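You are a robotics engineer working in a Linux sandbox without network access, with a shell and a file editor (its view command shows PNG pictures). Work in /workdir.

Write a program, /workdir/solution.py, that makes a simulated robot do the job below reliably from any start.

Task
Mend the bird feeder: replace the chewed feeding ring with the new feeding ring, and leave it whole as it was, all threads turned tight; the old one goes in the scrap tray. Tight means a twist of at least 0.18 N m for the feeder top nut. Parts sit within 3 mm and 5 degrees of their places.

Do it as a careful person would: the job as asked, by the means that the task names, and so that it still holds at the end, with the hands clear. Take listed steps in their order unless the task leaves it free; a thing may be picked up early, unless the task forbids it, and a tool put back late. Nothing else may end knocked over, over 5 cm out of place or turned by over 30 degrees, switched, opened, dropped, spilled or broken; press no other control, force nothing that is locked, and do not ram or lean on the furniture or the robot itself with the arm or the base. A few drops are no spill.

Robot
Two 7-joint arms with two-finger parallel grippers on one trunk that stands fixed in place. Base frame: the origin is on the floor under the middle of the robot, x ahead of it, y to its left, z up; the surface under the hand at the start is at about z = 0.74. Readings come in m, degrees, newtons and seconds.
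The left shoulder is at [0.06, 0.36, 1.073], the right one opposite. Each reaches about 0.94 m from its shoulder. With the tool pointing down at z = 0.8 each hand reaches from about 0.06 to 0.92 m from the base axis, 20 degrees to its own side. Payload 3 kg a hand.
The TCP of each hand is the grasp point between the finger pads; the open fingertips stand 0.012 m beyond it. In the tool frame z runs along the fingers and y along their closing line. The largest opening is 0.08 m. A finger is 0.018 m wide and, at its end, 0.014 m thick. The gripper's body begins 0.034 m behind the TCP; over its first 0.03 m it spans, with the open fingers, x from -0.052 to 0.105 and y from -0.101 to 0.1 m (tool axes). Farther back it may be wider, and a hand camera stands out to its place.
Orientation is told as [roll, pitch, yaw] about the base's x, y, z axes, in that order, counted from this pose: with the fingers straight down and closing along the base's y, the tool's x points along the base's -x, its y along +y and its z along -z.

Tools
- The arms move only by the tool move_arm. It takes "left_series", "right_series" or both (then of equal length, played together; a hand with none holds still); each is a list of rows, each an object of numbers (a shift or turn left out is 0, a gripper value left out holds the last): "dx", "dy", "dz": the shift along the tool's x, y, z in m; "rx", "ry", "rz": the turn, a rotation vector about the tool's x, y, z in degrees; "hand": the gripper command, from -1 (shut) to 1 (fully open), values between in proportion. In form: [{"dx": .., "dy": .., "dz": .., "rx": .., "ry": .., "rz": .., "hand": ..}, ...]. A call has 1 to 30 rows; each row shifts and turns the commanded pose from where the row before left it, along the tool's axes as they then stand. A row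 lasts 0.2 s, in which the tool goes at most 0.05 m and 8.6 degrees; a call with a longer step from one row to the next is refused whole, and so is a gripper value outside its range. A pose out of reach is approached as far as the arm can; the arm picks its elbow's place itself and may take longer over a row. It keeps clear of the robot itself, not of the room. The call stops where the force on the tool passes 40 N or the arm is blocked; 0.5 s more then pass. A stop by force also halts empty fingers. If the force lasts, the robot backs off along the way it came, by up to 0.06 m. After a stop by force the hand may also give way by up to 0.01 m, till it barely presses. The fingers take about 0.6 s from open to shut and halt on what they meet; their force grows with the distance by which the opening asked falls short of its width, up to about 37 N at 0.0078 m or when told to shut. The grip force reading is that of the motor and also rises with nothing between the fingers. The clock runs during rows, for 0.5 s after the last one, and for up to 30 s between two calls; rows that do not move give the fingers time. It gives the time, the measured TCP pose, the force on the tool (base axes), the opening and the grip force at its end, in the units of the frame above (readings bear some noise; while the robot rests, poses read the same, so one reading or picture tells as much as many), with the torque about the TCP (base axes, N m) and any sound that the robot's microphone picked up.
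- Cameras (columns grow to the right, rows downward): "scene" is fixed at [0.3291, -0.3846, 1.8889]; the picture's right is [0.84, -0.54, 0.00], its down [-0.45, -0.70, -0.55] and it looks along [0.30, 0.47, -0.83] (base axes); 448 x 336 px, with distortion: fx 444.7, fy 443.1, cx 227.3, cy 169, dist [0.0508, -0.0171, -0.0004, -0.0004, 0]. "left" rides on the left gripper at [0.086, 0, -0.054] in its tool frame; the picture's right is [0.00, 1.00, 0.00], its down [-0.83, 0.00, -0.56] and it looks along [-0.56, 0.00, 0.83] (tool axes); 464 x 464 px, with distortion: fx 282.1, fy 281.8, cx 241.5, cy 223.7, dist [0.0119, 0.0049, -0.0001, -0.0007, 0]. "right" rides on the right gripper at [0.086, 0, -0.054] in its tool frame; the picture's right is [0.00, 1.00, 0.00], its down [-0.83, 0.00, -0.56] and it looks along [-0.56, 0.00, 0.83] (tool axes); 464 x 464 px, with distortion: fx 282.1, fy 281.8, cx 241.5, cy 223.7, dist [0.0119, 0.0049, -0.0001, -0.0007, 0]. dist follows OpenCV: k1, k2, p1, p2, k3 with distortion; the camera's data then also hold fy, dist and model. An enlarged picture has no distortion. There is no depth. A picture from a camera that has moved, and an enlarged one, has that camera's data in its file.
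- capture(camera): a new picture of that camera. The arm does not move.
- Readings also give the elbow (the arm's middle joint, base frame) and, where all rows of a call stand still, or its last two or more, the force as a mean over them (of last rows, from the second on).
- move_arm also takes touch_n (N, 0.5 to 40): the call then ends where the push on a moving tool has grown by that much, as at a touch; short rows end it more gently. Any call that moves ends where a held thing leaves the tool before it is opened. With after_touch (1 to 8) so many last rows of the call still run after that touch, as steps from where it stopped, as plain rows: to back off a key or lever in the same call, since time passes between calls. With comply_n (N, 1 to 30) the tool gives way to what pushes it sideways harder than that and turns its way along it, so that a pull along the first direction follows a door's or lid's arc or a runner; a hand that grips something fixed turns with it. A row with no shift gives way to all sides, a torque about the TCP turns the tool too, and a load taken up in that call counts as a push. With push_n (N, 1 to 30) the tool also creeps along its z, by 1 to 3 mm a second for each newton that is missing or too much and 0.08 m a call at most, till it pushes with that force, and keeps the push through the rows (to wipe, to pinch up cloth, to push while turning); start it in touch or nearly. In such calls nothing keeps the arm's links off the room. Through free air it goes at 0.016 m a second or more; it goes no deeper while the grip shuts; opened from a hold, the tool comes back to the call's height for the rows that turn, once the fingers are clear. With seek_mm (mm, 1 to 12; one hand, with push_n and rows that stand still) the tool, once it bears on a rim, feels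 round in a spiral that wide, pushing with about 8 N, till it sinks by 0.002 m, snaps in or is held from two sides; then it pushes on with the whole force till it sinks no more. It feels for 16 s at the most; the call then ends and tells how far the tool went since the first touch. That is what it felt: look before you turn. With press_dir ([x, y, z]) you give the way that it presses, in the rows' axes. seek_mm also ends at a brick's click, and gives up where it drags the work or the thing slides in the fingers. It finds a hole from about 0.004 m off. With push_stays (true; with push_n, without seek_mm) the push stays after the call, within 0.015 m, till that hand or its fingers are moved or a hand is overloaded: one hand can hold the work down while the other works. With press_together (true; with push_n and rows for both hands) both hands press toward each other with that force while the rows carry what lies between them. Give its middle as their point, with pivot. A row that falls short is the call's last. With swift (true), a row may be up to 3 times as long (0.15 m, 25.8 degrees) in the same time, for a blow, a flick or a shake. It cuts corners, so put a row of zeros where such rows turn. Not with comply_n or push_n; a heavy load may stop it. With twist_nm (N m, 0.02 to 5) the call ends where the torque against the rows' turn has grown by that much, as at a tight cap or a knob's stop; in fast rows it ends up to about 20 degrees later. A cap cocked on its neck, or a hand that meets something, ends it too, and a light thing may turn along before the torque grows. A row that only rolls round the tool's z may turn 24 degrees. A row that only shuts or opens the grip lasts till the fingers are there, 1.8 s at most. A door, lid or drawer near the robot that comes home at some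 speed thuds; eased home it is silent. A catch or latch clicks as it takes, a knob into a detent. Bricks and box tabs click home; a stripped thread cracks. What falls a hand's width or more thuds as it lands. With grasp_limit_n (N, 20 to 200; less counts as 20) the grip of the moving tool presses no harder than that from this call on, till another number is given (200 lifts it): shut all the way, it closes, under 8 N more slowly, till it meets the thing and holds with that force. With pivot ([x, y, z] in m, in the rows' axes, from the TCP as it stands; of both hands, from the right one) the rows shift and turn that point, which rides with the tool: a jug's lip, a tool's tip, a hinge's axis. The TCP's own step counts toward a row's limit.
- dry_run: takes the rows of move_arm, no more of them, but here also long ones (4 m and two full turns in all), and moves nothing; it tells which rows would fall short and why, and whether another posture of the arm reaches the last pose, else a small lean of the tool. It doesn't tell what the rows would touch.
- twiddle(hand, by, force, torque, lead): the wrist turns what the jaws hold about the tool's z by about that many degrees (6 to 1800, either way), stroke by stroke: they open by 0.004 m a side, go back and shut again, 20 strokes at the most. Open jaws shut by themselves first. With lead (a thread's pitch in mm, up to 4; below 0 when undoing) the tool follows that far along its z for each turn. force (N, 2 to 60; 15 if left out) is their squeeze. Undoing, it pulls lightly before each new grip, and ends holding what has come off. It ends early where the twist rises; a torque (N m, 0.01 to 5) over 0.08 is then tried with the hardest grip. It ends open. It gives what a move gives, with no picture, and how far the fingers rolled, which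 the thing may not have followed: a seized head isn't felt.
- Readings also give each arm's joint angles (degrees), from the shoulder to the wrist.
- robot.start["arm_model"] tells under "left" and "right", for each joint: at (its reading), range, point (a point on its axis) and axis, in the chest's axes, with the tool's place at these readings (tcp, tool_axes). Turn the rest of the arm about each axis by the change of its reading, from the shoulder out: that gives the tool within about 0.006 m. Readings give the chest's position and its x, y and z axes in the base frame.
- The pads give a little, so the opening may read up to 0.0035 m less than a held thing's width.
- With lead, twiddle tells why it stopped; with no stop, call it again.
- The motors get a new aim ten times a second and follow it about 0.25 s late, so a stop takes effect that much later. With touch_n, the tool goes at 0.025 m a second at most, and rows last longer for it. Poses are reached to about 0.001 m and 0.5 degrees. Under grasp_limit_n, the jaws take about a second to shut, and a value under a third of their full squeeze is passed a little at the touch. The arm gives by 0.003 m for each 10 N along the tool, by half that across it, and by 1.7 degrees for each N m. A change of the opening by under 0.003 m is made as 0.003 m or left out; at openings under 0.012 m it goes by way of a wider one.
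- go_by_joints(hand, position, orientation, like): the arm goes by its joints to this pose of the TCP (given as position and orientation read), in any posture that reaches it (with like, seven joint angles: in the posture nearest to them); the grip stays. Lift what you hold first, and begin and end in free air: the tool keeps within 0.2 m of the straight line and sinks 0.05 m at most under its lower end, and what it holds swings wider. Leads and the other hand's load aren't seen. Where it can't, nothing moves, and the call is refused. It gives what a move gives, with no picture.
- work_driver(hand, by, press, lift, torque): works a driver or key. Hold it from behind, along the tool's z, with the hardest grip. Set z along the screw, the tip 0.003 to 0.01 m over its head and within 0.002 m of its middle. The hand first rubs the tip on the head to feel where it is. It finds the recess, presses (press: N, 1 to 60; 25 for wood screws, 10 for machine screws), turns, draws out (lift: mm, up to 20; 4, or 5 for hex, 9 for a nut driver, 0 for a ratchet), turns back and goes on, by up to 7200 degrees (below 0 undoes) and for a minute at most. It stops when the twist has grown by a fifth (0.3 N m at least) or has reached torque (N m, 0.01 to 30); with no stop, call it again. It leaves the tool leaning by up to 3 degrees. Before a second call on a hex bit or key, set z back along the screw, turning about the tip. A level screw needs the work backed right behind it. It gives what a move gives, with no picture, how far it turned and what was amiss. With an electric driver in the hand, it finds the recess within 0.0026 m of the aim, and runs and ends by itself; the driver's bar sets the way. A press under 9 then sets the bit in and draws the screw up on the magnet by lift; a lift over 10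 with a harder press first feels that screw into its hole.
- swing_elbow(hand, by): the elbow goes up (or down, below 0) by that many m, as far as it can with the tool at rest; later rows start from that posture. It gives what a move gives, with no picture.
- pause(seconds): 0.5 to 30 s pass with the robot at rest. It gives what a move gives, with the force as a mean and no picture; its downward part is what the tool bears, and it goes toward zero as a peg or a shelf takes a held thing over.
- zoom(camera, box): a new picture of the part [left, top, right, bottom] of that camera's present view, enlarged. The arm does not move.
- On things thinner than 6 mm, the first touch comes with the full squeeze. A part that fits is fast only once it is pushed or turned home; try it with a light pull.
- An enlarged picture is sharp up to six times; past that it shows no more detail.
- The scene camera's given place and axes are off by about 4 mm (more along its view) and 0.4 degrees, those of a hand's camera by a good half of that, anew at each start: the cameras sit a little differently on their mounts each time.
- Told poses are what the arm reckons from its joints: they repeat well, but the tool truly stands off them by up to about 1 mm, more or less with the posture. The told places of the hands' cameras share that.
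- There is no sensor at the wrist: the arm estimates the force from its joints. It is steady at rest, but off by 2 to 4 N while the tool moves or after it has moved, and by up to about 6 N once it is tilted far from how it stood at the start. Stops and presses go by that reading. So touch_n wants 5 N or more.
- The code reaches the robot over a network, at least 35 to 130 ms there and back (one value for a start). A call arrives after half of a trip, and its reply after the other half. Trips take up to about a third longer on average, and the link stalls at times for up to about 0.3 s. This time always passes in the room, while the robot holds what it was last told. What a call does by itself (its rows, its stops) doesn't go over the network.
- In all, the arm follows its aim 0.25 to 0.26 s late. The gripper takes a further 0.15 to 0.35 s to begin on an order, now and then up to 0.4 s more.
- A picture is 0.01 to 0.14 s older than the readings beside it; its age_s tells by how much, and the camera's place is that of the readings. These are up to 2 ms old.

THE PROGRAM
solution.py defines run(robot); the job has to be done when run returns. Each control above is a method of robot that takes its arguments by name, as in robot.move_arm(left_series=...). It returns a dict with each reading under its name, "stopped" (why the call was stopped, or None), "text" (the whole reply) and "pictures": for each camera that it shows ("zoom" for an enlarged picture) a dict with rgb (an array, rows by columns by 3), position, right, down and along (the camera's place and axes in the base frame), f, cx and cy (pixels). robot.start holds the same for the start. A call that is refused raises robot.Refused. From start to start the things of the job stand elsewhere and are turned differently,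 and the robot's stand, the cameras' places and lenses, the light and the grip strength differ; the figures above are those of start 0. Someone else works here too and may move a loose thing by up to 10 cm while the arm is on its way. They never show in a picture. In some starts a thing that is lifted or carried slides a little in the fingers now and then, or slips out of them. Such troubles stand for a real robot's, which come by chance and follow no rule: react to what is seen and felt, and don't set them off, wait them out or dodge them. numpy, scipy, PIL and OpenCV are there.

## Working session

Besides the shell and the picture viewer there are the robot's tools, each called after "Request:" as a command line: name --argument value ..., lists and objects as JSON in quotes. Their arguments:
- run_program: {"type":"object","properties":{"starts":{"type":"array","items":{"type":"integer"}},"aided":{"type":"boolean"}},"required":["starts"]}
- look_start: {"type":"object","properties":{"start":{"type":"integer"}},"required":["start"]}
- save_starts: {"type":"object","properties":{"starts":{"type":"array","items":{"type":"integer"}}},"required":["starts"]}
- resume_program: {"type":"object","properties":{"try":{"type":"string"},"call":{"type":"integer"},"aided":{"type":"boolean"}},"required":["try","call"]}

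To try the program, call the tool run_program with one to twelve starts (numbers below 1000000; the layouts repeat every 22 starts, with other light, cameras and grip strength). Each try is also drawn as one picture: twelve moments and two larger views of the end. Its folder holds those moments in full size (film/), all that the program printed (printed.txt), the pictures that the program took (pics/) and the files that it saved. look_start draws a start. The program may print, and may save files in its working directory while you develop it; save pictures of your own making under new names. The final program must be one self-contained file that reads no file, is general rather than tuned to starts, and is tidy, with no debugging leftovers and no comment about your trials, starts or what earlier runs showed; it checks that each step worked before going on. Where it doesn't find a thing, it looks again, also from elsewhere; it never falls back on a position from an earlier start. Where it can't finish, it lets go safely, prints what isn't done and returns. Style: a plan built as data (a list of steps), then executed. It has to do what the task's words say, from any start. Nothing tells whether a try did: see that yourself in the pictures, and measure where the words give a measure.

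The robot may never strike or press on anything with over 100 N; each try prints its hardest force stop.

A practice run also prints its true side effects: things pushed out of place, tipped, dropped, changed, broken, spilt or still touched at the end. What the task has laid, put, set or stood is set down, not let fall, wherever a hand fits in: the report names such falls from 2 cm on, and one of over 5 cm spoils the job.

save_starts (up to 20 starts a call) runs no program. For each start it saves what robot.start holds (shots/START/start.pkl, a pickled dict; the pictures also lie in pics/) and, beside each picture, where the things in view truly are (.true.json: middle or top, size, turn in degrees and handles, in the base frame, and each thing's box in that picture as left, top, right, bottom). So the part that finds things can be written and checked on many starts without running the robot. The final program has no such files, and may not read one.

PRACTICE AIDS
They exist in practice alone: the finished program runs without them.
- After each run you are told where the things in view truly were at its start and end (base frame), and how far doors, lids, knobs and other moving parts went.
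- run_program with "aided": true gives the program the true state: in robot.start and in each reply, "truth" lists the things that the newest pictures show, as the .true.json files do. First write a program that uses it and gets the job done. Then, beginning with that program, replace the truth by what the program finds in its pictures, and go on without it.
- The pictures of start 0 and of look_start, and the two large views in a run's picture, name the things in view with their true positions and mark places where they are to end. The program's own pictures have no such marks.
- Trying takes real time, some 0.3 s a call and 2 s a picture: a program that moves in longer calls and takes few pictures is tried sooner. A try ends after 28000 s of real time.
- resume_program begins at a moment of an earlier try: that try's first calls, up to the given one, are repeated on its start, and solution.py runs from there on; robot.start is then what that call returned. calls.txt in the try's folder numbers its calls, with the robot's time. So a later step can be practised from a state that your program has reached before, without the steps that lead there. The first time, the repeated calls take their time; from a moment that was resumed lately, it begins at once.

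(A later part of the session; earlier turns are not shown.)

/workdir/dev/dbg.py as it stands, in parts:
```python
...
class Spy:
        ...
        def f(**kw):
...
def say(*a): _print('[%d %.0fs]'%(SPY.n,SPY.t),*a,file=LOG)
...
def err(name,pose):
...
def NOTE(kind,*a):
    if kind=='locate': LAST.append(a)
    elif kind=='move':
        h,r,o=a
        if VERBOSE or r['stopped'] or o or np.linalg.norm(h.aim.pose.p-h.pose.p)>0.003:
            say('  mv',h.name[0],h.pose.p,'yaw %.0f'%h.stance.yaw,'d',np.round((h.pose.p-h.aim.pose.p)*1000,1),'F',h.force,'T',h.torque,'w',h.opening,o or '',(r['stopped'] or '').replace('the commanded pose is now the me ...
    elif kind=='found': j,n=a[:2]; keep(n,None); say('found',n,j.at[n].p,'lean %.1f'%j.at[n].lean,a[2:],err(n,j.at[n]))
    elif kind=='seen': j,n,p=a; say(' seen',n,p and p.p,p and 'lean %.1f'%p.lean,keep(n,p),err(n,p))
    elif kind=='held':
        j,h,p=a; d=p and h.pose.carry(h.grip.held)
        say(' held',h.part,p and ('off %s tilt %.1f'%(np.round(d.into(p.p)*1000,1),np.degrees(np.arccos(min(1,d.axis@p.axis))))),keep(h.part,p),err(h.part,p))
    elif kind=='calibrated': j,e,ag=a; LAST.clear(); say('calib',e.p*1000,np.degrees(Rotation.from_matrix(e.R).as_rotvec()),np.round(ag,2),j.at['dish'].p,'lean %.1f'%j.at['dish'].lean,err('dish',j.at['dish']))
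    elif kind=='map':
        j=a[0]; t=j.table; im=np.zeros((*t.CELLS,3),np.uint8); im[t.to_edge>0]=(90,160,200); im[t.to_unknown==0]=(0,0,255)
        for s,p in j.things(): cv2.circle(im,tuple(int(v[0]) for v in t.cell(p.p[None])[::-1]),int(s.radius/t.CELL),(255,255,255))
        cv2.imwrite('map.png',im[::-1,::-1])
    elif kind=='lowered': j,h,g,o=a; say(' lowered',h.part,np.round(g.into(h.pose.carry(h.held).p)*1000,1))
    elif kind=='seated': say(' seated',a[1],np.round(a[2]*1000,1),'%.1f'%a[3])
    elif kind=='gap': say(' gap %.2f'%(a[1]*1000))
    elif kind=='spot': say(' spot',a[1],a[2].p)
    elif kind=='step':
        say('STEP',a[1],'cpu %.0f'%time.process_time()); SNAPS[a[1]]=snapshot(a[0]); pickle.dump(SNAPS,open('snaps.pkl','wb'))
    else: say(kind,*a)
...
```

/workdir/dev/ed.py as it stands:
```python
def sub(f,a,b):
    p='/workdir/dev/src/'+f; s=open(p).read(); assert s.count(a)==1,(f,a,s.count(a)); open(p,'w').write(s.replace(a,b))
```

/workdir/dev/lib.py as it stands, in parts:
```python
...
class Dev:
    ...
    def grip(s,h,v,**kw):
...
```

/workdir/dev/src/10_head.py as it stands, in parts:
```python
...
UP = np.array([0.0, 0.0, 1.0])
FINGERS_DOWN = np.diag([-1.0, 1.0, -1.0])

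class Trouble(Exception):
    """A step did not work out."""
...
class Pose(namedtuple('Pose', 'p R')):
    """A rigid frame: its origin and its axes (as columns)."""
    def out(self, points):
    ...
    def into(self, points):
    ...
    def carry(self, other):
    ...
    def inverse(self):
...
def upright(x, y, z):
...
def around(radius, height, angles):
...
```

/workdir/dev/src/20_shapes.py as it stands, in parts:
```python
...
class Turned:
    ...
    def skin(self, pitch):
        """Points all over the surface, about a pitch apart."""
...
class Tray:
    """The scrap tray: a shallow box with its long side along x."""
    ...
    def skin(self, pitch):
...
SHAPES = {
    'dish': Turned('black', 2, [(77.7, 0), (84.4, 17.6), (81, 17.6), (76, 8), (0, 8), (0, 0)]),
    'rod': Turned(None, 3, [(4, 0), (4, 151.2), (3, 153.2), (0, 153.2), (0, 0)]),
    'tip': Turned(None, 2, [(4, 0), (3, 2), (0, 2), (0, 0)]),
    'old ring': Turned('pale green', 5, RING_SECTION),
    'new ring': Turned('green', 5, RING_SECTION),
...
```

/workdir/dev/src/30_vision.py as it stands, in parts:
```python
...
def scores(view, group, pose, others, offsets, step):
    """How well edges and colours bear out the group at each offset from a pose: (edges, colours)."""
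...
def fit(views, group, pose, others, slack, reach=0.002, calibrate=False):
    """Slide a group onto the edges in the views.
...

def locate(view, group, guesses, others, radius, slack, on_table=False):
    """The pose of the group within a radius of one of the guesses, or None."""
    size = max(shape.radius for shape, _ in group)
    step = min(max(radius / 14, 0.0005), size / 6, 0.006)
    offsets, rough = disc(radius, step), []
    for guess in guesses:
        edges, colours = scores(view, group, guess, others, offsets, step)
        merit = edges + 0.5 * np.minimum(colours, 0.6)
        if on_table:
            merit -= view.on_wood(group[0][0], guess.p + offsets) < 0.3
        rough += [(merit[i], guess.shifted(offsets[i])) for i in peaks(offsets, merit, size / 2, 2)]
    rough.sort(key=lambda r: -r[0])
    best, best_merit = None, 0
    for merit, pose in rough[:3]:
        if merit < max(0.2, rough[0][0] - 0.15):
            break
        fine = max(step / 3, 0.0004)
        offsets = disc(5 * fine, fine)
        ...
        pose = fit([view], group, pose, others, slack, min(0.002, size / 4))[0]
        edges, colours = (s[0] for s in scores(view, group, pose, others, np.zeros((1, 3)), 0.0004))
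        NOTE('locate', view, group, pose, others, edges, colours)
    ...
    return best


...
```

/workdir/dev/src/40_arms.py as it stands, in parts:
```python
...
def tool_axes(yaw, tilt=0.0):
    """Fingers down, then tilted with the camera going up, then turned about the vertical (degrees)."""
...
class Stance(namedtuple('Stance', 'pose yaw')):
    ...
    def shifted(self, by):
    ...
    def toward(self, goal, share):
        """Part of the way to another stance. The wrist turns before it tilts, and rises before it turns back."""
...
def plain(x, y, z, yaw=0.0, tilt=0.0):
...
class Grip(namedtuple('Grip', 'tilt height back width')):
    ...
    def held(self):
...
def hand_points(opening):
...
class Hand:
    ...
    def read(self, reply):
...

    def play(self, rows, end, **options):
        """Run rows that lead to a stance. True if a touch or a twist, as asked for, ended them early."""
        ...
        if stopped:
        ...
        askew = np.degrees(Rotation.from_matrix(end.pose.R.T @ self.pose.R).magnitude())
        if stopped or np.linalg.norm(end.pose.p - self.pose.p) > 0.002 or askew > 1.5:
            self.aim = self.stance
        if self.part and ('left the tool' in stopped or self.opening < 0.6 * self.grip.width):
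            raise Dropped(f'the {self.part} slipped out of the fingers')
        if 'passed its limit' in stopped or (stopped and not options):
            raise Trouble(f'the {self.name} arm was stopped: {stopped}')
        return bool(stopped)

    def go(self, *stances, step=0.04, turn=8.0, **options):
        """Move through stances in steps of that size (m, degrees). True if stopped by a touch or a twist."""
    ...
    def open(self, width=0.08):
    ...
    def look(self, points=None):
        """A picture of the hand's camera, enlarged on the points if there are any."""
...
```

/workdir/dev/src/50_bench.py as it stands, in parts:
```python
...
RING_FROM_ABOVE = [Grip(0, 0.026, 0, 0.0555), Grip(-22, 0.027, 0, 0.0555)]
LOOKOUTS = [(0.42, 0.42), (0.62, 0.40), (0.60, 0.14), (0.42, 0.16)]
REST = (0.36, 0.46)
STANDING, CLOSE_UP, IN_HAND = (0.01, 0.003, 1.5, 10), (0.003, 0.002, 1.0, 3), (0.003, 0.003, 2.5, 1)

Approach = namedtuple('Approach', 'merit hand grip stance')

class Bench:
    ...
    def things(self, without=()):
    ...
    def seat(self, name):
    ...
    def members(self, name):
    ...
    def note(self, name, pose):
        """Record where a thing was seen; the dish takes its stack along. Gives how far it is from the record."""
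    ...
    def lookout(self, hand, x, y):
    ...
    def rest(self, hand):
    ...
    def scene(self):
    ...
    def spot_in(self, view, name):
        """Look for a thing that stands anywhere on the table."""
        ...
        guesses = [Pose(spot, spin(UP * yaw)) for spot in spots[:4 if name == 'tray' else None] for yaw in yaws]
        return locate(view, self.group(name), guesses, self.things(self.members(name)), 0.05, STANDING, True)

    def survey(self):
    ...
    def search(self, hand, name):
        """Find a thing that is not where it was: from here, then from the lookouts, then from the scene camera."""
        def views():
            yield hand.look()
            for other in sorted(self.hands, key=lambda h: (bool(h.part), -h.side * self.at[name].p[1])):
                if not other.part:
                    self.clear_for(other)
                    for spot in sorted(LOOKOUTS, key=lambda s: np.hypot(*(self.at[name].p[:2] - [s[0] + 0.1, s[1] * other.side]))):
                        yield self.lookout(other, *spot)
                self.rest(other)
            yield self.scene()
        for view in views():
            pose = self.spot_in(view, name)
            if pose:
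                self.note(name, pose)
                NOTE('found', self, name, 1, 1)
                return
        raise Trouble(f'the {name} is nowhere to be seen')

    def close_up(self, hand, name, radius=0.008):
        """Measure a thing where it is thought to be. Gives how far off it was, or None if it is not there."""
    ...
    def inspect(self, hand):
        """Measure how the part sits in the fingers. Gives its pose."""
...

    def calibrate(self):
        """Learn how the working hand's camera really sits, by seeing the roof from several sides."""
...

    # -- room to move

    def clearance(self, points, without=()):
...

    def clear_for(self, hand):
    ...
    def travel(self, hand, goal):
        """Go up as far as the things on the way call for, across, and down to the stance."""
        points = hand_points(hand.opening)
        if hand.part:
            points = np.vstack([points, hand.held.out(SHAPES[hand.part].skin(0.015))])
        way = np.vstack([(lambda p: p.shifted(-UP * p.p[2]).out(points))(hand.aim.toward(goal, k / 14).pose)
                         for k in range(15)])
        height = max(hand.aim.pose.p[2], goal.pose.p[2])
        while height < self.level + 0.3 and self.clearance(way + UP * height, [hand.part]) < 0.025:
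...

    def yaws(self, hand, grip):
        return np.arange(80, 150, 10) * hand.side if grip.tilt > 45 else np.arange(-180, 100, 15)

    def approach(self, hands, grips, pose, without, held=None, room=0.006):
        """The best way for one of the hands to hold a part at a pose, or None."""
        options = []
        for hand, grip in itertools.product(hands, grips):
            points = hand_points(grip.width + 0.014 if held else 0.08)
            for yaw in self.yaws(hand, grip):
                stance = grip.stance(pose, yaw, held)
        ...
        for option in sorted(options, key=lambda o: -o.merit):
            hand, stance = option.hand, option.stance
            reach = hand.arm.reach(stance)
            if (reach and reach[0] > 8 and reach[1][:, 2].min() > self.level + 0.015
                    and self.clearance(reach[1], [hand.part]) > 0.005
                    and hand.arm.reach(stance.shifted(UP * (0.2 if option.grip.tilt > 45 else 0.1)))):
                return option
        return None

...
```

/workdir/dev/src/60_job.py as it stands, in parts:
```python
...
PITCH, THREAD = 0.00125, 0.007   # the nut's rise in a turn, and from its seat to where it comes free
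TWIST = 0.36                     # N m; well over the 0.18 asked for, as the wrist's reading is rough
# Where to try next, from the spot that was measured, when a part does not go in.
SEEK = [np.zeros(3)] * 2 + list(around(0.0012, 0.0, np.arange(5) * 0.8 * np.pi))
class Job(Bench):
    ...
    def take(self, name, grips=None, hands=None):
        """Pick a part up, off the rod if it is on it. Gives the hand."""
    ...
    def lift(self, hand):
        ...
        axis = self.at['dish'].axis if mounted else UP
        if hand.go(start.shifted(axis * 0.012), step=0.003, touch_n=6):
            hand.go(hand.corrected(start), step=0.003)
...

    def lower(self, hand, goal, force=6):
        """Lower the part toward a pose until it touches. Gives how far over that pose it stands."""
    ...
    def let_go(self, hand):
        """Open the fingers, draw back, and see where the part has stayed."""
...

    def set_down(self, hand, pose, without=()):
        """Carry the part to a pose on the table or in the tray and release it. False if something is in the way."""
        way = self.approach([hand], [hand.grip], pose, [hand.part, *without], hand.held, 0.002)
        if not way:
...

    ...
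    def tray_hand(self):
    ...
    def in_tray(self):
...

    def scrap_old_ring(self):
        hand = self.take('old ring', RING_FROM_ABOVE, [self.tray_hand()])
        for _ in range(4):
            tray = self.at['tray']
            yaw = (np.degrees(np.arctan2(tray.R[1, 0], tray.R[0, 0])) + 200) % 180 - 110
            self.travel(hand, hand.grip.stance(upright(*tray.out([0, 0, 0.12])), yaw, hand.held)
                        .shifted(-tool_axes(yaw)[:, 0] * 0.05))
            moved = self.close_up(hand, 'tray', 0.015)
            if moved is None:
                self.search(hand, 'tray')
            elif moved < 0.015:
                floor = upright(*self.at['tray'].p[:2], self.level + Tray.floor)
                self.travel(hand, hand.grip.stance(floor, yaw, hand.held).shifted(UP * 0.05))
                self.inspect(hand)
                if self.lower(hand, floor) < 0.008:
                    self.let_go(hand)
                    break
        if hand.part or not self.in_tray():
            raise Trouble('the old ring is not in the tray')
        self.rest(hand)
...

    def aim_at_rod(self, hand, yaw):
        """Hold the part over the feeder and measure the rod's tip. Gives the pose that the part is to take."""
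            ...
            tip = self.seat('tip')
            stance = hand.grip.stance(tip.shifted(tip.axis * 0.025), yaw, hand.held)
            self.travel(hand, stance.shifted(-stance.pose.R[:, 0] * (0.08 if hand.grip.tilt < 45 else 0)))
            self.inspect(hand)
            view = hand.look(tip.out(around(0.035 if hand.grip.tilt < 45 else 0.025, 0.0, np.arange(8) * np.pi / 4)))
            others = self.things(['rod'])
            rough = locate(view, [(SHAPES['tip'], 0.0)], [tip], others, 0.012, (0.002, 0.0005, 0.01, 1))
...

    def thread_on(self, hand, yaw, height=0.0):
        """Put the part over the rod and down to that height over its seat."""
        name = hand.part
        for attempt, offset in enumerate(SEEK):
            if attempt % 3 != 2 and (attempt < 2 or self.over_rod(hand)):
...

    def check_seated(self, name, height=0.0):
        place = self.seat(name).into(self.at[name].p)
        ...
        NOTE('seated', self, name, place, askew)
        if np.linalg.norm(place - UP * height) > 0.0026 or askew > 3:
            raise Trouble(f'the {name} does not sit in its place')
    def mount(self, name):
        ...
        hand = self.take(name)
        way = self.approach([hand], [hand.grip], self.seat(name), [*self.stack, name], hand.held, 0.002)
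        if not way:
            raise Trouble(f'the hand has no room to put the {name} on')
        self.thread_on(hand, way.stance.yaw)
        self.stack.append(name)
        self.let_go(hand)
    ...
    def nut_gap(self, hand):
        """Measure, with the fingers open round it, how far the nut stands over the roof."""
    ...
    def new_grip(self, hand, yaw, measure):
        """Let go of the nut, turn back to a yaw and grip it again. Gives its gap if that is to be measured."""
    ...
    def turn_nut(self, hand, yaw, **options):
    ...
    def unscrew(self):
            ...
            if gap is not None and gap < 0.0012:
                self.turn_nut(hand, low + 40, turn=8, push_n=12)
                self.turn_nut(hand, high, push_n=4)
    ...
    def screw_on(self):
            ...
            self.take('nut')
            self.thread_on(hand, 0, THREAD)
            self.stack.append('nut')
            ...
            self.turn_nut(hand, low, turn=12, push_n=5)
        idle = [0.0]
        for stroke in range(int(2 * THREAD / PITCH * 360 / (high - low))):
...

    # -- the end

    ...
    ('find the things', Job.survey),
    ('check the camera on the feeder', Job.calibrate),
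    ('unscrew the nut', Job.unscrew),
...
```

```bash
cd /workdir/dev; python - <<'EOF'
from ed import sub
# --- locate: optional strictness
sub('30_vision.py','''def locate(view, group, guesses, others, radius, slack, on_table=False):
    """The pose of the group within a radius of one of the guesses, or None."""''','''def agreement(view, group, pose, others):
    """How well edges and colours bear out the group at a pose, each from 0 to 1."""
    return [values[0] for values in scores(view, group, pose, others, np.zeros((1, 3)), 0.0005)]


def locate(view, group, guesses, others, radius, slack, on_table=False):
    """The pose of the group within a radius of one of the guesses, or None."""''')
sub('30_vision.py',"edges, colours = (s[0] for s in scores(view, group, pose, others, np.zeros((1, 3)), 0.0004))","edges, colours = agreement(view, group, pose, others)")
# --- hand: falling short, hard touches
sub('40_arms.py',"""        if stopped or np.linalg.norm(end.pose.p - self.pose.p) > 0.002 or askew > 1.5:
            self.aim = self.stance
""","""        short = np.linalg.norm(end.pose.p - self.pose.p)
        if stopped or short > 0.002 or askew > 1.5:
            self.aim = self.stance
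""")
sub('40_arms.py',"""        if 'passed its limit' in stopped or (stopped and not options):
            raise Trouble(f'the {self.name} arm was stopped: {stopped}')
""","""        if stopped and not options:
            raise Trouble(f'the {self.name} arm was stopped: {stopped}')
        if not stopped and 'push_n' not in options and (short > 0.015 or askew > 10):
            raise Trouble(f'the {self.name} arm does not reach')
""")
# --- search
sub('50_bench.py',"""        return locate(view, self.group(name), guesses, self.things(self.members(name)), 0.05, STANDING, True)
""","""        pose = locate(view, self.group(name), guesses, self.things(self.members(name)), 0.05, STANDING, True)
        rival = self.at.get({'dish': 'tray', 'tray': 'dish'}.get(name))
        return None if pose and rival and np.linalg.norm(pose.p - rival.p) < 0.1 else pose
""")
sub('50_bench.py','''        """Find a thing that is not where it was: from here, then from the lookouts, then from the scene camera."""
        def views():
            yield hand.look()
            for other in sorted(self.hands, key=lambda h: (bool(h.part), -h.side * self.at[name].p[1])):
                if not other.part:
                    self.clear_for(other)
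                    for spot in sorted(LOOKOUTS, key=lambda s: np.hypot(*(self.at[name].p[:2] - [s[0] + 0.1, s[1] * other.side]))):
                        yield self.lookout(other, *spot)
                self.rest(other)
            yield self.scene()
        for view in views():
            pose = self.spot_in(view, name)
            if pose:
                self.note(name, pose)
                NOTE('found', self, name, 1, 1)
                return
        raise Trouble(f'the {name} is nowhere to be seen')
''','''        """Find a thing that is not where it was. It has to show clearly, or at one place in two views."""
        found = []
        for view in self.views_for(hand, self.at[name].p):
            pose = self.spot_in(view, name)
            if pose:
                clarity = agreement(view, self.group(name), pose, self.things(self.members(name)))[0]
                twice = any(np.linalg.norm(pose.p - other.p) < 0.02 for _, other in found)
                found.append((clarity + twice, pose))
                if clarity + twice > SHAPES[name].least_edges + 0.25:
                    break
        if not found:
            raise Trouble(f'the {name} is nowhere to be seen')
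        self.note(name, max(found, key=lambda f: f[0])[1])
        NOTE('found', self, name, np.round([f[0] for f in found], 2))

    def views_for(self, hand, point):
        """Ever more views: from here, from over the point, from the lookouts, and from the scene camera."""
        yield hand.look()
        for stance in self.viewpoints(hand, point, 0.28)[::4][:2]:
            self.travel(hand, stance)
            yield hand.look()
        for other in sorted(self.hands, key=lambda h: -h.side * point[1]):
            if not other.part:
                self.clear_for(other)
                for x, y in sorted(LOOKOUTS, key=lambda s: np.hypot(point[0] - s[0], point[1] - s[1] * other.side)):
                    yield self.lookout(other, x, y)
            self.rest(other)
        yield self.scene()

    def viewpoints(self, hand, point, height):
        """Stances at a height over the table from which the camera looks down on a point, the handiest first."""
        tilt = hand.grip.tilt if hand.part else 0
        yaws = sorted(self.yaws(hand, tilt)[::2], key=lambda yaw: abs(yaw - hand.aim.yaw))
        stances = [plain(*point[:2], self.level + height, yaw, tilt) for yaw in yaws]
        stances = [s.shifted(s.pose.R[:, 0] * [-0.03, -0.03, 0]) for s in stances]
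        return [s for s in stances if self.can_stand(hand, s)]
''')
s=open('src/50_bench.py').read()
a=s.index("    def calibrate(self):"); b=s.index("    # -- room to move")
s=s[:a]+'''    def calibrate(self, hand, name):
        """Learn how a hand's camera really sits, by seeing a thing from several sides."""
        whole, shape, group = 'dish' if name in self.stack else name, SHAPES[name], self.group(name)
        offset = self.at[name].inverse().carry(self.at[whole])
        self.clear_for(hand)
        views, seen = [], []
        for yaws, tilt, height in SIDES:
            stances = [plain(*self.at[name].p + UP * height, yaw * hand.side, tilt) for yaw in yaws]
            stances = [s.shifted(s.pose.axis * [-0.08, -0.08, 0]) for s in stances]
            stance = next((s for s in stances if self.can_stand(hand, s)), None)
            if stance:
                self.travel(hand, stance)
                views.append(hand.look(self.at[name].out(around(shape.radius + 0.02, 0.015, CIRCLE))))
                guesses = [self.at[name].shifted(UP * lift) for lift in (-0.008, -0.004, 0, 0.004, 0.008)]
                seen.append(locate(views[-1], group, guesses, self.things([name]), 0.02, STANDING))
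                if not seen[-1] or np.linalg.norm(seen[-1].p - seen[0].p) > 0.025:
                    self.search(hand, whole)
                    raise Trouble(f'the {name} is not where it was')
        if len(views) < 3:
            raise Trouble(f'the {hand.name} hand cannot get round the {name}')
        pose = Pose(np.mean([p.p for p in seen], axis=0), seen[-1].R)
        for reach in (0.01, 0.005, 0.002):
            pose, error = fit(views, group, pose, self.things([name]), STANDING, reach, calibrate=True)
            self.note(whole, pose.carry(offset))
        clarities = [agreement(view, group, pose, self.things([name]))[0] for view in views]
        NOTE('calibrated', self, error, clarities, whole)
        if min(clarities) < 0.4:
            raise Trouble(f'the pictures of the {name} do not agree')
        hand.mount_error = error

    def measure_feeder(self):
        self.calibrate(self.hands[0], 'roof')
        dish = self.at['dish']
        self.level = self.table.level = dish.p[2] - SHAPES['dish'].section[0, 0] * np.sin(np.radians(dish.lean))

'''+s[b:]
open('src/50_bench.py','w').write(s)
sub('50_bench.py',"REST = (0.36, 0.46)\n","""REST = (0.36, 0.46)
# From where a thing is seen to calibrate a camera: yaws to choose from, tilt, height over the thing's foot.
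SIDES = [((-100, -130, -70), 0, 0.155), ((-10, -35, 15), 0, 0.115), ((75, 50, 95), 0, 0.115), ((110, 90, 70), 50, 0.145)]
""")
sub('10_head.py',"FINGERS_DOWN =","CIRCLE = np.arange(12) * np.pi / 6\nFINGERS_DOWN =")
sub('50_bench.py',"""    def yaws(self, hand, grip):
        return np.arange(80, 150, 10) * hand.side if grip.tilt > 45 else np.arange(-180, 100, 15)

    def approach(self, hands, grips, pose, without, held=None, room=0.006):
        \"\"\"The best way for one of the hands to hold a part at a pose, or None.\"\"\"
""","""    def yaws(self, hand, tilt):
        return np.arange(80, 150, 10) * hand.side if tilt > 45 else np.arange(-180, 100, 15)

    def in_reach(self, hand, stance, above):
        \"\"\"Whether the arm gets to a stance with room for its wrist, and to a height above it.\"\"\"
        reach = hand.arm.reach(stance)
        return bool(reach and reach[0] > 8 and reach[1][:, 2].min() > self.level + 0.015
                    and self.clearance(reach[1], [hand.part]) > 0.005 and hand.arm.reach(stance.shifted(UP * above)))

    def can_stand(self, hand, stance):
        \"\"\"Whether the hand, with what it holds, can stand there in the free.\"\"\"
        return (self.clearance(stance.pose.out(hand.points()), [hand.part]) > 0.015
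                and self.in_reach(hand, stance, max(0.02, self.level + 0.26 - stance.pose.p[2])))

    def approach(self, hands, grips, pose, without, held=None, room=0.006, also=None):
        \"\"\"The best way for one of the hands to hold a part at a pose (and that also passes a test), or None.\"\"\"
""")
sub('50_bench.py',"for yaw in self.yaws(hand, grip):","for yaw in self.yaws(hand, grip.tilt):")
sub('50_bench.py',"""            hand, stance = option.hand, option.stance
            reach = hand.arm.reach(stance)
            if (reach and reach[0] > 8 and reach[1][:, 2].min() > self.level + 0.015
                    and self.clearance(reach[1], [hand.part]) > 0.005
                    and hand.arm.reach(stance.shifted(UP * (0.2 if option.grip.tilt > 45 else 0.1)))):
                return option
""","""            above = max(0.1, self.level + 0.24 - option.stance.pose.p[2])
            if self.in_reach(option.hand, option.stance, above) and (not also or also(option.stance.yaw)):
                return option
""")
sub('50_bench.py',"""        points = hand_points(hand.opening)
        if hand.part:
            points = np.vstack([points, hand.held.out(SHAPES[hand.part].skin(0.015))])
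        way = np.vstack([(lambda p: p.shifted(-UP * p.p[2]).out(points))(hand.aim.toward(goal, k / 14).pose)
                         for k in range(15)])
""","""        poses, points = [hand.aim.toward(goal, k / 14).pose for k in range(15)], hand.points()
        way = np.vstack([pose.out(points) - UP * pose.p[2] for pose in poses])
""")
sub('40_arms.py',"""    def play(self, rows, end, **options):""","""    def points(self):
        \"\"\"Points on the hand and on what it holds, in the tool's axes.\"\"\"
        load = [self.held.out(SHAPES[self.part].skin(0.015))] if self.part else []
        return np.vstack([hand_points(self.opening), *load])

    def play(self, rows, end, **options):""")
# --- job
sub('60_job.py',"if hand.go(start.shifted(axis * 0.012), step=0.003, touch_n=6):","if hand.go(start.shifted(axis * 0.012), step=0.003, touch_n=6 if name == 'nut' and mounted else 12):")
sub('60_job.py',"""        hand = self.take('old ring', RING_FROM_ABOVE, [self.tray_hand()])
        for _ in range(4):
            tray = self.at['tray']
            yaw = (np.degrees(np.arctan2(tray.R[1, 0], tray.R[0, 0])) + 200) % 180 - 110
            self.travel(hand, hand.grip.stance(upright(*tray.out([0, 0, 0.12])), yaw, hand.held)
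                        .shifted(-tool_axes(yaw)[:, 0] * 0.05))
            moved = self.close_up(hand, 'tray', 0.015)
            if moved is None:
                self.search(hand, 'tray')
            elif moved < 0.015:
                floor = upright(*self.at['tray'].p[:2], self.level + Tray.floor)
                self.travel(hand, hand.grip.stance(floor, yaw, hand.held).shifted(UP * 0.05))
                self.inspect(hand)
                if self.lower(hand, floor) < 0.008:
                    self.let_go(hand)
                    break
        if hand.part or not self.in_tray():
""","""        hand = self.tray_hand()
        if not hand.mount_error:
            self.calibrate(hand, 'old ring')
        self.take('old ring', RING_FROM_ABOVE, [hand])
        for stance in self.viewpoints(hand, self.at['tray'].p, 0.2)[:1]:
            self.travel(hand, stance)
        if self.close_up(hand, 'tray', 0.015) is None:
            self.search(hand, 'tray')
        floor = upright(*self.at['tray'].p[:2], self.level + Tray.floor)
        if not self.set_down(hand, floor, ['tray'], self.across_tray) or not self.in_tray():
""")
sub('60_job.py',"""    def scrap_old_ring(self):""","""    def across_tray(self, yaw):
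        \"\"\"Whether fingers at that yaw would open along the tray's long side.\"\"\"
        return abs(tool_axes(yaw)[:, 1] @ self.at['tray'].R[:, 0]) > 0.8

    def scrap_old_ring(self):""")
sub('60_job.py',"def set_down(self, hand, pose, without=()):","def set_down(self, hand, pose, without=(), also=None):")
sub('60_job.py',"[hand.part, *without], hand.held, 0.002)","[hand.part, *without], hand.held, 0.002, also)")
sub('60_job.py',"""    def aim_at_rod(self, hand, yaw):""","""    def rod_view(self, hand, yaw):
        \"\"\"The stance from which the camera sees the rod's tip past, or through, the part.\"\"\"
        stance = hand.grip.stance(self.seat('tip').shifted(UP * 0.025), yaw, hand.held)
        return stance.shifted(-stance.pose.R[:, 0] * (0.08 if hand.grip.tilt < 45 else 0))

    def yaw_to_mount(self, hand):
        way = self.approach([hand], [hand.grip], self.seat(hand.part), [*self.stack, hand.part], hand.held, 0.002,
                            lambda yaw: self.can_stand(hand, self.rod_view(hand, yaw)))
        if not way:
            raise Trouble(f'the hand has no room to put the {hand.part} on')
        return way.stance.yaw

    def aim_at_rod(self, hand, yaw):""")
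sub('60_job.py',"""            stance = hand.grip.stance(tip.shifted(tip.axis * 0.025), yaw, hand.held)
            self.travel(hand, stance.shifted(-stance.pose.R[:, 0] * (0.08 if hand.grip.tilt < 45 else 0)))
""","""            self.travel(hand, self.rod_view(hand, yaw))
""")
sub('60_job.py',"np.arange(8) * np.pi / 4)))\n            others","CIRCLE)))\n            others")
sub('60_job.py',"""    def thread_on(self, hand, yaw, height=0.0):
        \"\"\"Put the part over the rod and down to that height over its seat.\"\"\"
        name = hand.part
""","""    def thread_on(self, hand, height=0.0):
        \"\"\"Put the part over the rod and down to that height over its seat.\"\"\"
        name, yaw = hand.part, self.yaw_to_mount(hand)
""")
sub('60_job.py',"""        way = self.approach([hand], [hand.grip], self.seat(name), [*self.stack, name], hand.held, 0.002)
        if not way:
            raise Trouble(f'the hand has no room to put the {name} on')
        self.thread_on(hand, way.stance.yaw)
""","""        self.thread_on(hand)
""")
sub('60_job.py',"self.thread_on(hand, 0, THREAD)","self.thread_on(hand, THREAD)")
sub('60_job.py',"if np.linalg.norm(place - UP * height) > 0.0026 or askew > 3:","if np.linalg.norm(place[:2]) > 0.003 or abs(place[2]) > 0.003 or askew > 3:")
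sub('60_job.py',"def check_seated(self, name, height=0.0):","def check_seated(self, name):")
s=open('src/60_job.py').read()
a=s.index("        idle = [0.0]"); b=s.index("    # -- the end")
s=s[:a]+'''        idle = []
        for stroke in range(int(2 * THREAD / PITCH * 360 / (high - low))):
            guess = self.seat('nut').into(self.at['nut'].p)[2]
            gap = self.new_grip(hand, high, stroke % 2 == 0 or guess < 0.003)
            free_run = ((guess if gap is None else gap) - 0.0011) / PITCH * 360
            if free_run > 20:
                self.turn_nut(hand, max(low, high - free_run), push_n=6)
                idle.append(hand.torque[2])
            if self.tighten(hand, low, np.median(idle) if idle else 0.15):
                hand.open(0.042)
                gap = self.nut_gap(hand)
                hand.go(hand.aim.shifted(UP * 0.07), step=0.015)
                if gap > 0.0012:
                    raise Trouble('the nut binds before it is down')
                return
        raise Trouble('the nut does not get tight')

    def tighten(self, hand, low, idle):
        """Turn on slowly, pressing the feeder down so that it stays put. True once the nut is tight.

        idle is the twist that the wrist reads while the nut runs free.
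        """
        twists = []
        while hand.aim.yaw > low + 10:
            if twists:
                stopped = self.turn_nut(hand, hand.aim.yaw - 4, turn=3, push_n=PRESS)
            else:
                stopped = self.turn_nut(hand, max(low, hand.aim.yaw - 100), turn=5, push_n=PRESS, twist_nm=0.25)
            twists.append(0.25 if stopped else hand.torque[2] - idle)
            NOTE('twists', np.round(twists, 2), round(idle, 2))
            if min(twists[-2:]) > TWIST and len(twists) > 1 or len(twists) > 10 and np.median(twists) > 0.75 * TWIST:
                self.turn_nut(hand, hand.aim.yaw - 4, turn=3, push_n=PRESS)
                return True
            if max(twists[-3:]) < 0.22:
                twists = []
        return False

'''+s[b:]
open('src/60_job.py','w').write(s)
sub('60_job.py',"TWIST = 0.36                     # N m; well over the 0.18 asked for, as the wrist's reading is rough\n","TWIST = 0.35                     # N m; well over the 0.18 asked for, as the wrist's reading is rough\nPRESS = 15                       # N; holds the feeder down on the table against that twist\n")
sub('60_job.py',"Job.calibrate)","Job.measure_feeder)")
sub('60_job.py',"push_n=12)","push_n=PRESS)")
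p='dbg.py'; s=open(p).read()
s=s.replace("j,e,ag=a; LAST.clear(); say('calib',e.p*1000,np.degrees(Rotation.from_matrix(e.R).as_rotvec()),np.round(ag,2),j.at['dish'].p,'lean %.1f'%j.at['dish'].lean,err('dish',j.at['dish']))","j,e,ag,n=a; LAST.clear(); say('calib',n,e.p*1000,np.degrees(Rotation.from_matrix(e.R).as_rotvec()),np.round(ag,2),j.at[n].p,'lean %.1f'%j.at[n].lean,err(n,j.at[n]))")
open(p,'w').write(s)
EOF
./build.sh dev; grep -n "np.pi / [46]" src/*.py | cut -c1-170
```

```text
src/10_head.py:10:CIRCLE = np.arange(12) * np.pi / 6
src/40_arms.py:59:                  *(around(0.048, z, np.arange(12) * np.pi / 6) for z in np.arange(-0.11, -0.25, -0.03))])
src/60_job.py:266:        view = hand.look(nut.out(np.vstack([around(0.034, z, np.arange(8) * np.pi / 4) for z in (-0.02, 0.02)])))
```

```bash
cd /workdir/dev; wc -l src/*.py; cat src/10_head.py src/20_shapes.py
```

```text
   73 src/10_head.py
  116 src/20_shapes.py
  242 src/30_vision.py
   60 src/35_table.py
  245 src/40_arms.py
  294 src/50_bench.py
  441 src/60_job.py
 1471 total
"""Mend the bird feeder: strip it, swap the feeding ring, build it up again and tighten the nut."""
import itertools
from collections import namedtuple

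import cv2
import numpy as np
from scipy.spatial.transform import Rotation

UP = np.array([0.0, 0.0, 1.0])
CIRCLE = np.arange(12) * np.pi / 6
FINGERS_DOWN = np.diag([-1.0, 1.0, -1.0])


class Trouble(Exception):
    """A step did not work out."""


# ---------------------------------------------------------------- geometry

class Pose(namedtuple('Pose', 'p R')):
    """A rigid frame: its origin and its axes (as columns)."""

    def out(self, points):
        return np.asarray(points) @ self.R.T + self.p

    def into(self, points):
        return (np.asarray(points) - self.p) @ self.R

    def carry(self, other):
        return Pose(self.out(other.p), self.R @ other.R)

    def inverse(self):
        return Pose(-self.p @ self.R, self.R.T)

    def shifted(self, by):
        return Pose(self.p + by, self.R)

    @property
    def axis(self):
        return self.R[:, 2]

    @property
    def lean(self):
        return np.degrees(np.arccos(np.clip(self.axis[2], -1, 1)))


def spin(vector):
    return Rotation.from_rotvec(vector).as_matrix()


def upright(x, y, z):
    return Pose(np.array([x, y, z], float), np.eye(3))


def unit(v):
    return v / (np.linalg.norm(v, axis=-1, keepdims=True) + 1e-12)


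def around(radius, height, angles):
    return np.stack(np.broadcast_arrays(radius * np.cos(angles), radius * np.sin(angles), height), -1)


def lattice(*axes):
    return np.stack(np.meshgrid(*axes, indexing='ij'), -1).reshape(-1, len(axes))


def disc(radius, step):
    """Level offsets within a radius."""
    line = np.arange(-round(radius / step), round(radius / step) + 1) * step
    points = lattice(line, line, [0.0])
    return points[np.linalg.norm(points, axis=1) <= radius + 1e-9]


# ---------------------------------------------------------------- the things

class Turned:
    """A solid of revolution, given by its half section as (radius, height) corners in mm.

    The first `rims` corners show as edges in a picture.
    """
    GRAIN = 0.00025
    least_edges = 0.33

    def __init__(self, colour, rims, section, clear=False):
        self.colour, self.rims, self.clear = colour, rims, clear
        self.section = np.array(section) / 1000
        self.radius, self.height = self.section.max(0)
        body = np.zeros((int(self.height / self.GRAIN) + 4, int(self.radius / self.GRAIN) + 4), np.uint8)
        cv2.fillPoly(body, [np.round(self.section / self.GRAIN + [0, 1]).astype(np.int32)], 1)
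        self.core = cv2.erode(body, np.ones((5, 5), np.uint8))
        self.sides = list(zip(self.section, np.roll(self.section, -1, axis=0)))

    def blocks(self, points):
        """Which points lie inside the opaque material."""
        row = np.clip(points[..., 2] / self.GRAIN + 1.5, 0, self.core.shape[0] - 1).astype(int)
        col = np.clip(np.hypot(points[..., 0], points[..., 1]) / self.GRAIN + 0.5, 0, self.core.shape[1] - 1).astype(int)
        return (self.core[row, col] > 0) & (not self.clear)

    def distance(self, points):
        """How far points are from the solid, with its hollows taken as filled."""
        here = np.column_stack([np.hypot(points[:, 0], points[:, 1]), points[:, 2]])
        gap = np.full(len(here), np.inf)
        for a, b in self.sides:
            near = a + np.clip((here - a) @ (b - a) / ((b - a) @ (b - a)), 0, 1)[:, None] * (b - a)
            gap = np.minimum(gap, np.linalg.norm(np.maximum(here - near, 0), axis=1))
        return np.maximum(gap, -here[:, 1])

    def edges(self, eye):
        """Points on the rims, and on the outline as seen from the eye, with their tangents."""
        points, tangents = [], []
        for r, z in self.section[:self.rims]:
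            angles = np.linspace(0, 2 * np.pi, int(np.clip(r * 1800, 24, 90)), endpoint=False)
            points.append(around(r, z, angles))
            tangents.append(around(1.0, 0.0, angles + np.pi / 2))
        for (r0, z0), (r1, z1) in self.sides[:self.rims - 1]:
            if z1 - z0 < 0.005:
                continue
            graze = (r0 + (r1 - r0) * (eye[2] - z0) / (z1 - z0)) / (np.hypot(*eye[:2]) + 1e-9)
            for side in (-1, 1) if abs(graze) < 0.9 else ():
                angle = np.arctan2(eye[1], eye[0]) + side * np.arccos(graze)
                a, b = around(r0, z0, angle), around(r1, z1, angle)
                share = np.linspace(0.1, 0.9, int(np.clip((z1 - z0) * 400, 4, 14)))[:, None]
                points.append(a + share * (b - a))
                tangents.append(np.tile(unit(b - a), (len(share), 1)))
        return np.vstack(points), np.vstack(tangents)

    def skin(self, pitch):
        """Points all over the surface, about a pitch apart."""
        points = []
        for a, b in self.sides:
            count = max(1, round(np.linalg.norm(b - a) / pitch))
            for r, z in a + (np.arange(count)[:, None] + 0.5) / count * (b - a):
                points.append(around(r, z, np.linspace(0, 2 * np.pi, int(2 * np.pi * r / pitch) + 3)[1:]))
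        return np.vstack(points)


class Tray:
    """The scrap tray: a shallow box with its long side along x."""
    colour, clear, radius, height, floor = 'steel', False, 0.085, 0.03, 0.004
    least_edges = 0.7
    half = np.array([0.064, 0.054, 0.0])

    def blocks(self, points):
        return np.zeros(points.shape[:-1], bool)

    def distance(self, points):
        return np.linalg.norm(np.maximum(np.abs(points) - self.half - UP * self.height, 0), axis=1)

    def edges(self, eye):
        run = np.linspace(-0.8, 0.8, 14)
        long, short = lattice(run, [-1, 1], [0]), lattice([-1, 1], run, [0])
        tangents = np.repeat(np.eye(3)[:2], len(long), axis=0)
        return np.vstack([long, short]) * self.half + UP * self.height, tangents

    def skin(self, pitch):
        run = np.linspace(-0.95, 0.95, int(0.13 / pitch) + 2)
        return lattice(run, run, [0]) * self.half + UP * self.height


RING_SECTION = [(28.1, 0), (28.05, 35.9), (25.8, 35.9), (24.6, 28.3), (20.3, 28.3), (20.5, 0)]
SHAPES = {
    'dish': Turned('black', 2, [(77.7, 0), (84.4, 17.6), (81, 17.6), (76, 8), (0, 8), (0, 0)]),
    'rod': Turned(None, 3, [(4, 0), (4, 151.2), (3, 153.2), (0, 153.2), (0, 0)]),
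    'tip': Turned(None, 2, [(4, 0), (3, 2), (0, 2), (0, 0)]),
    'old ring': Turned('pale green', 5, RING_SECTION),
    'new ring': Turned('green', 5, RING_SECTION),
    'tube': Turned(None, 4, [(24.35, 0), (24.35, 80), (21.2, 80), (21.2, 0)], clear=True),
    'collar': Turned('red', 3, [(26.9, 5.9), (26.9, 17.8), (4.4, 17.8), (4.4, 0), (20, 0), (20, 5.9)]),
    'roof': Turned('copper', 6, [(71.1, 0), (71.1, 1.4), (29.4, 24.5), (12.9, 24.5), (12.9, 43.4), (4.4, 43.4),
                                 (4.4, 22), (28, 22), (68, 0)]),
    'nut': Turned('brass', 3, [(13.5, 0), (13.1, 15.5), (10, 20.4), (0, 23), (0, 0)]),
    'tray': Tray(),
}
# Height of each part's foot over the foot of the dish when the feeder is whole.
SEAT = {'dish': 0.0, 'rod': 0.008, 'tip': 0.1592, 'old ring': 0.008, 'new ring': 0.008, 'tube': 0.036,
        'collar': 0.110, 'roof': 0.106, 'nut': 0.150}
# Hue range in degrees, saturation range, brightness range.
COLOURS = {
    'wood': ((15, 70), (0.12, 0.68), (0.16, 1)),
    'black': ((0, 360), (0, 1), (0, 0.38)),
    'steel': ((175, 275), (0.04, 0.55), (0.1, 1)),
    'green': ((85, 175), (0.35, 1), (0.04, 1)),
    'pale green': ((60, 185), (0.1, 0.75), (0.08, 1)),
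    'red': ((330, 378), (0.3, 1), (0.12, 1)),
    'copper': ((3, 42), (0.3, 1), (0.12, 1)),
    'brass': ((20, 75), (0.25, 1), (0.1, 1)),
}
```

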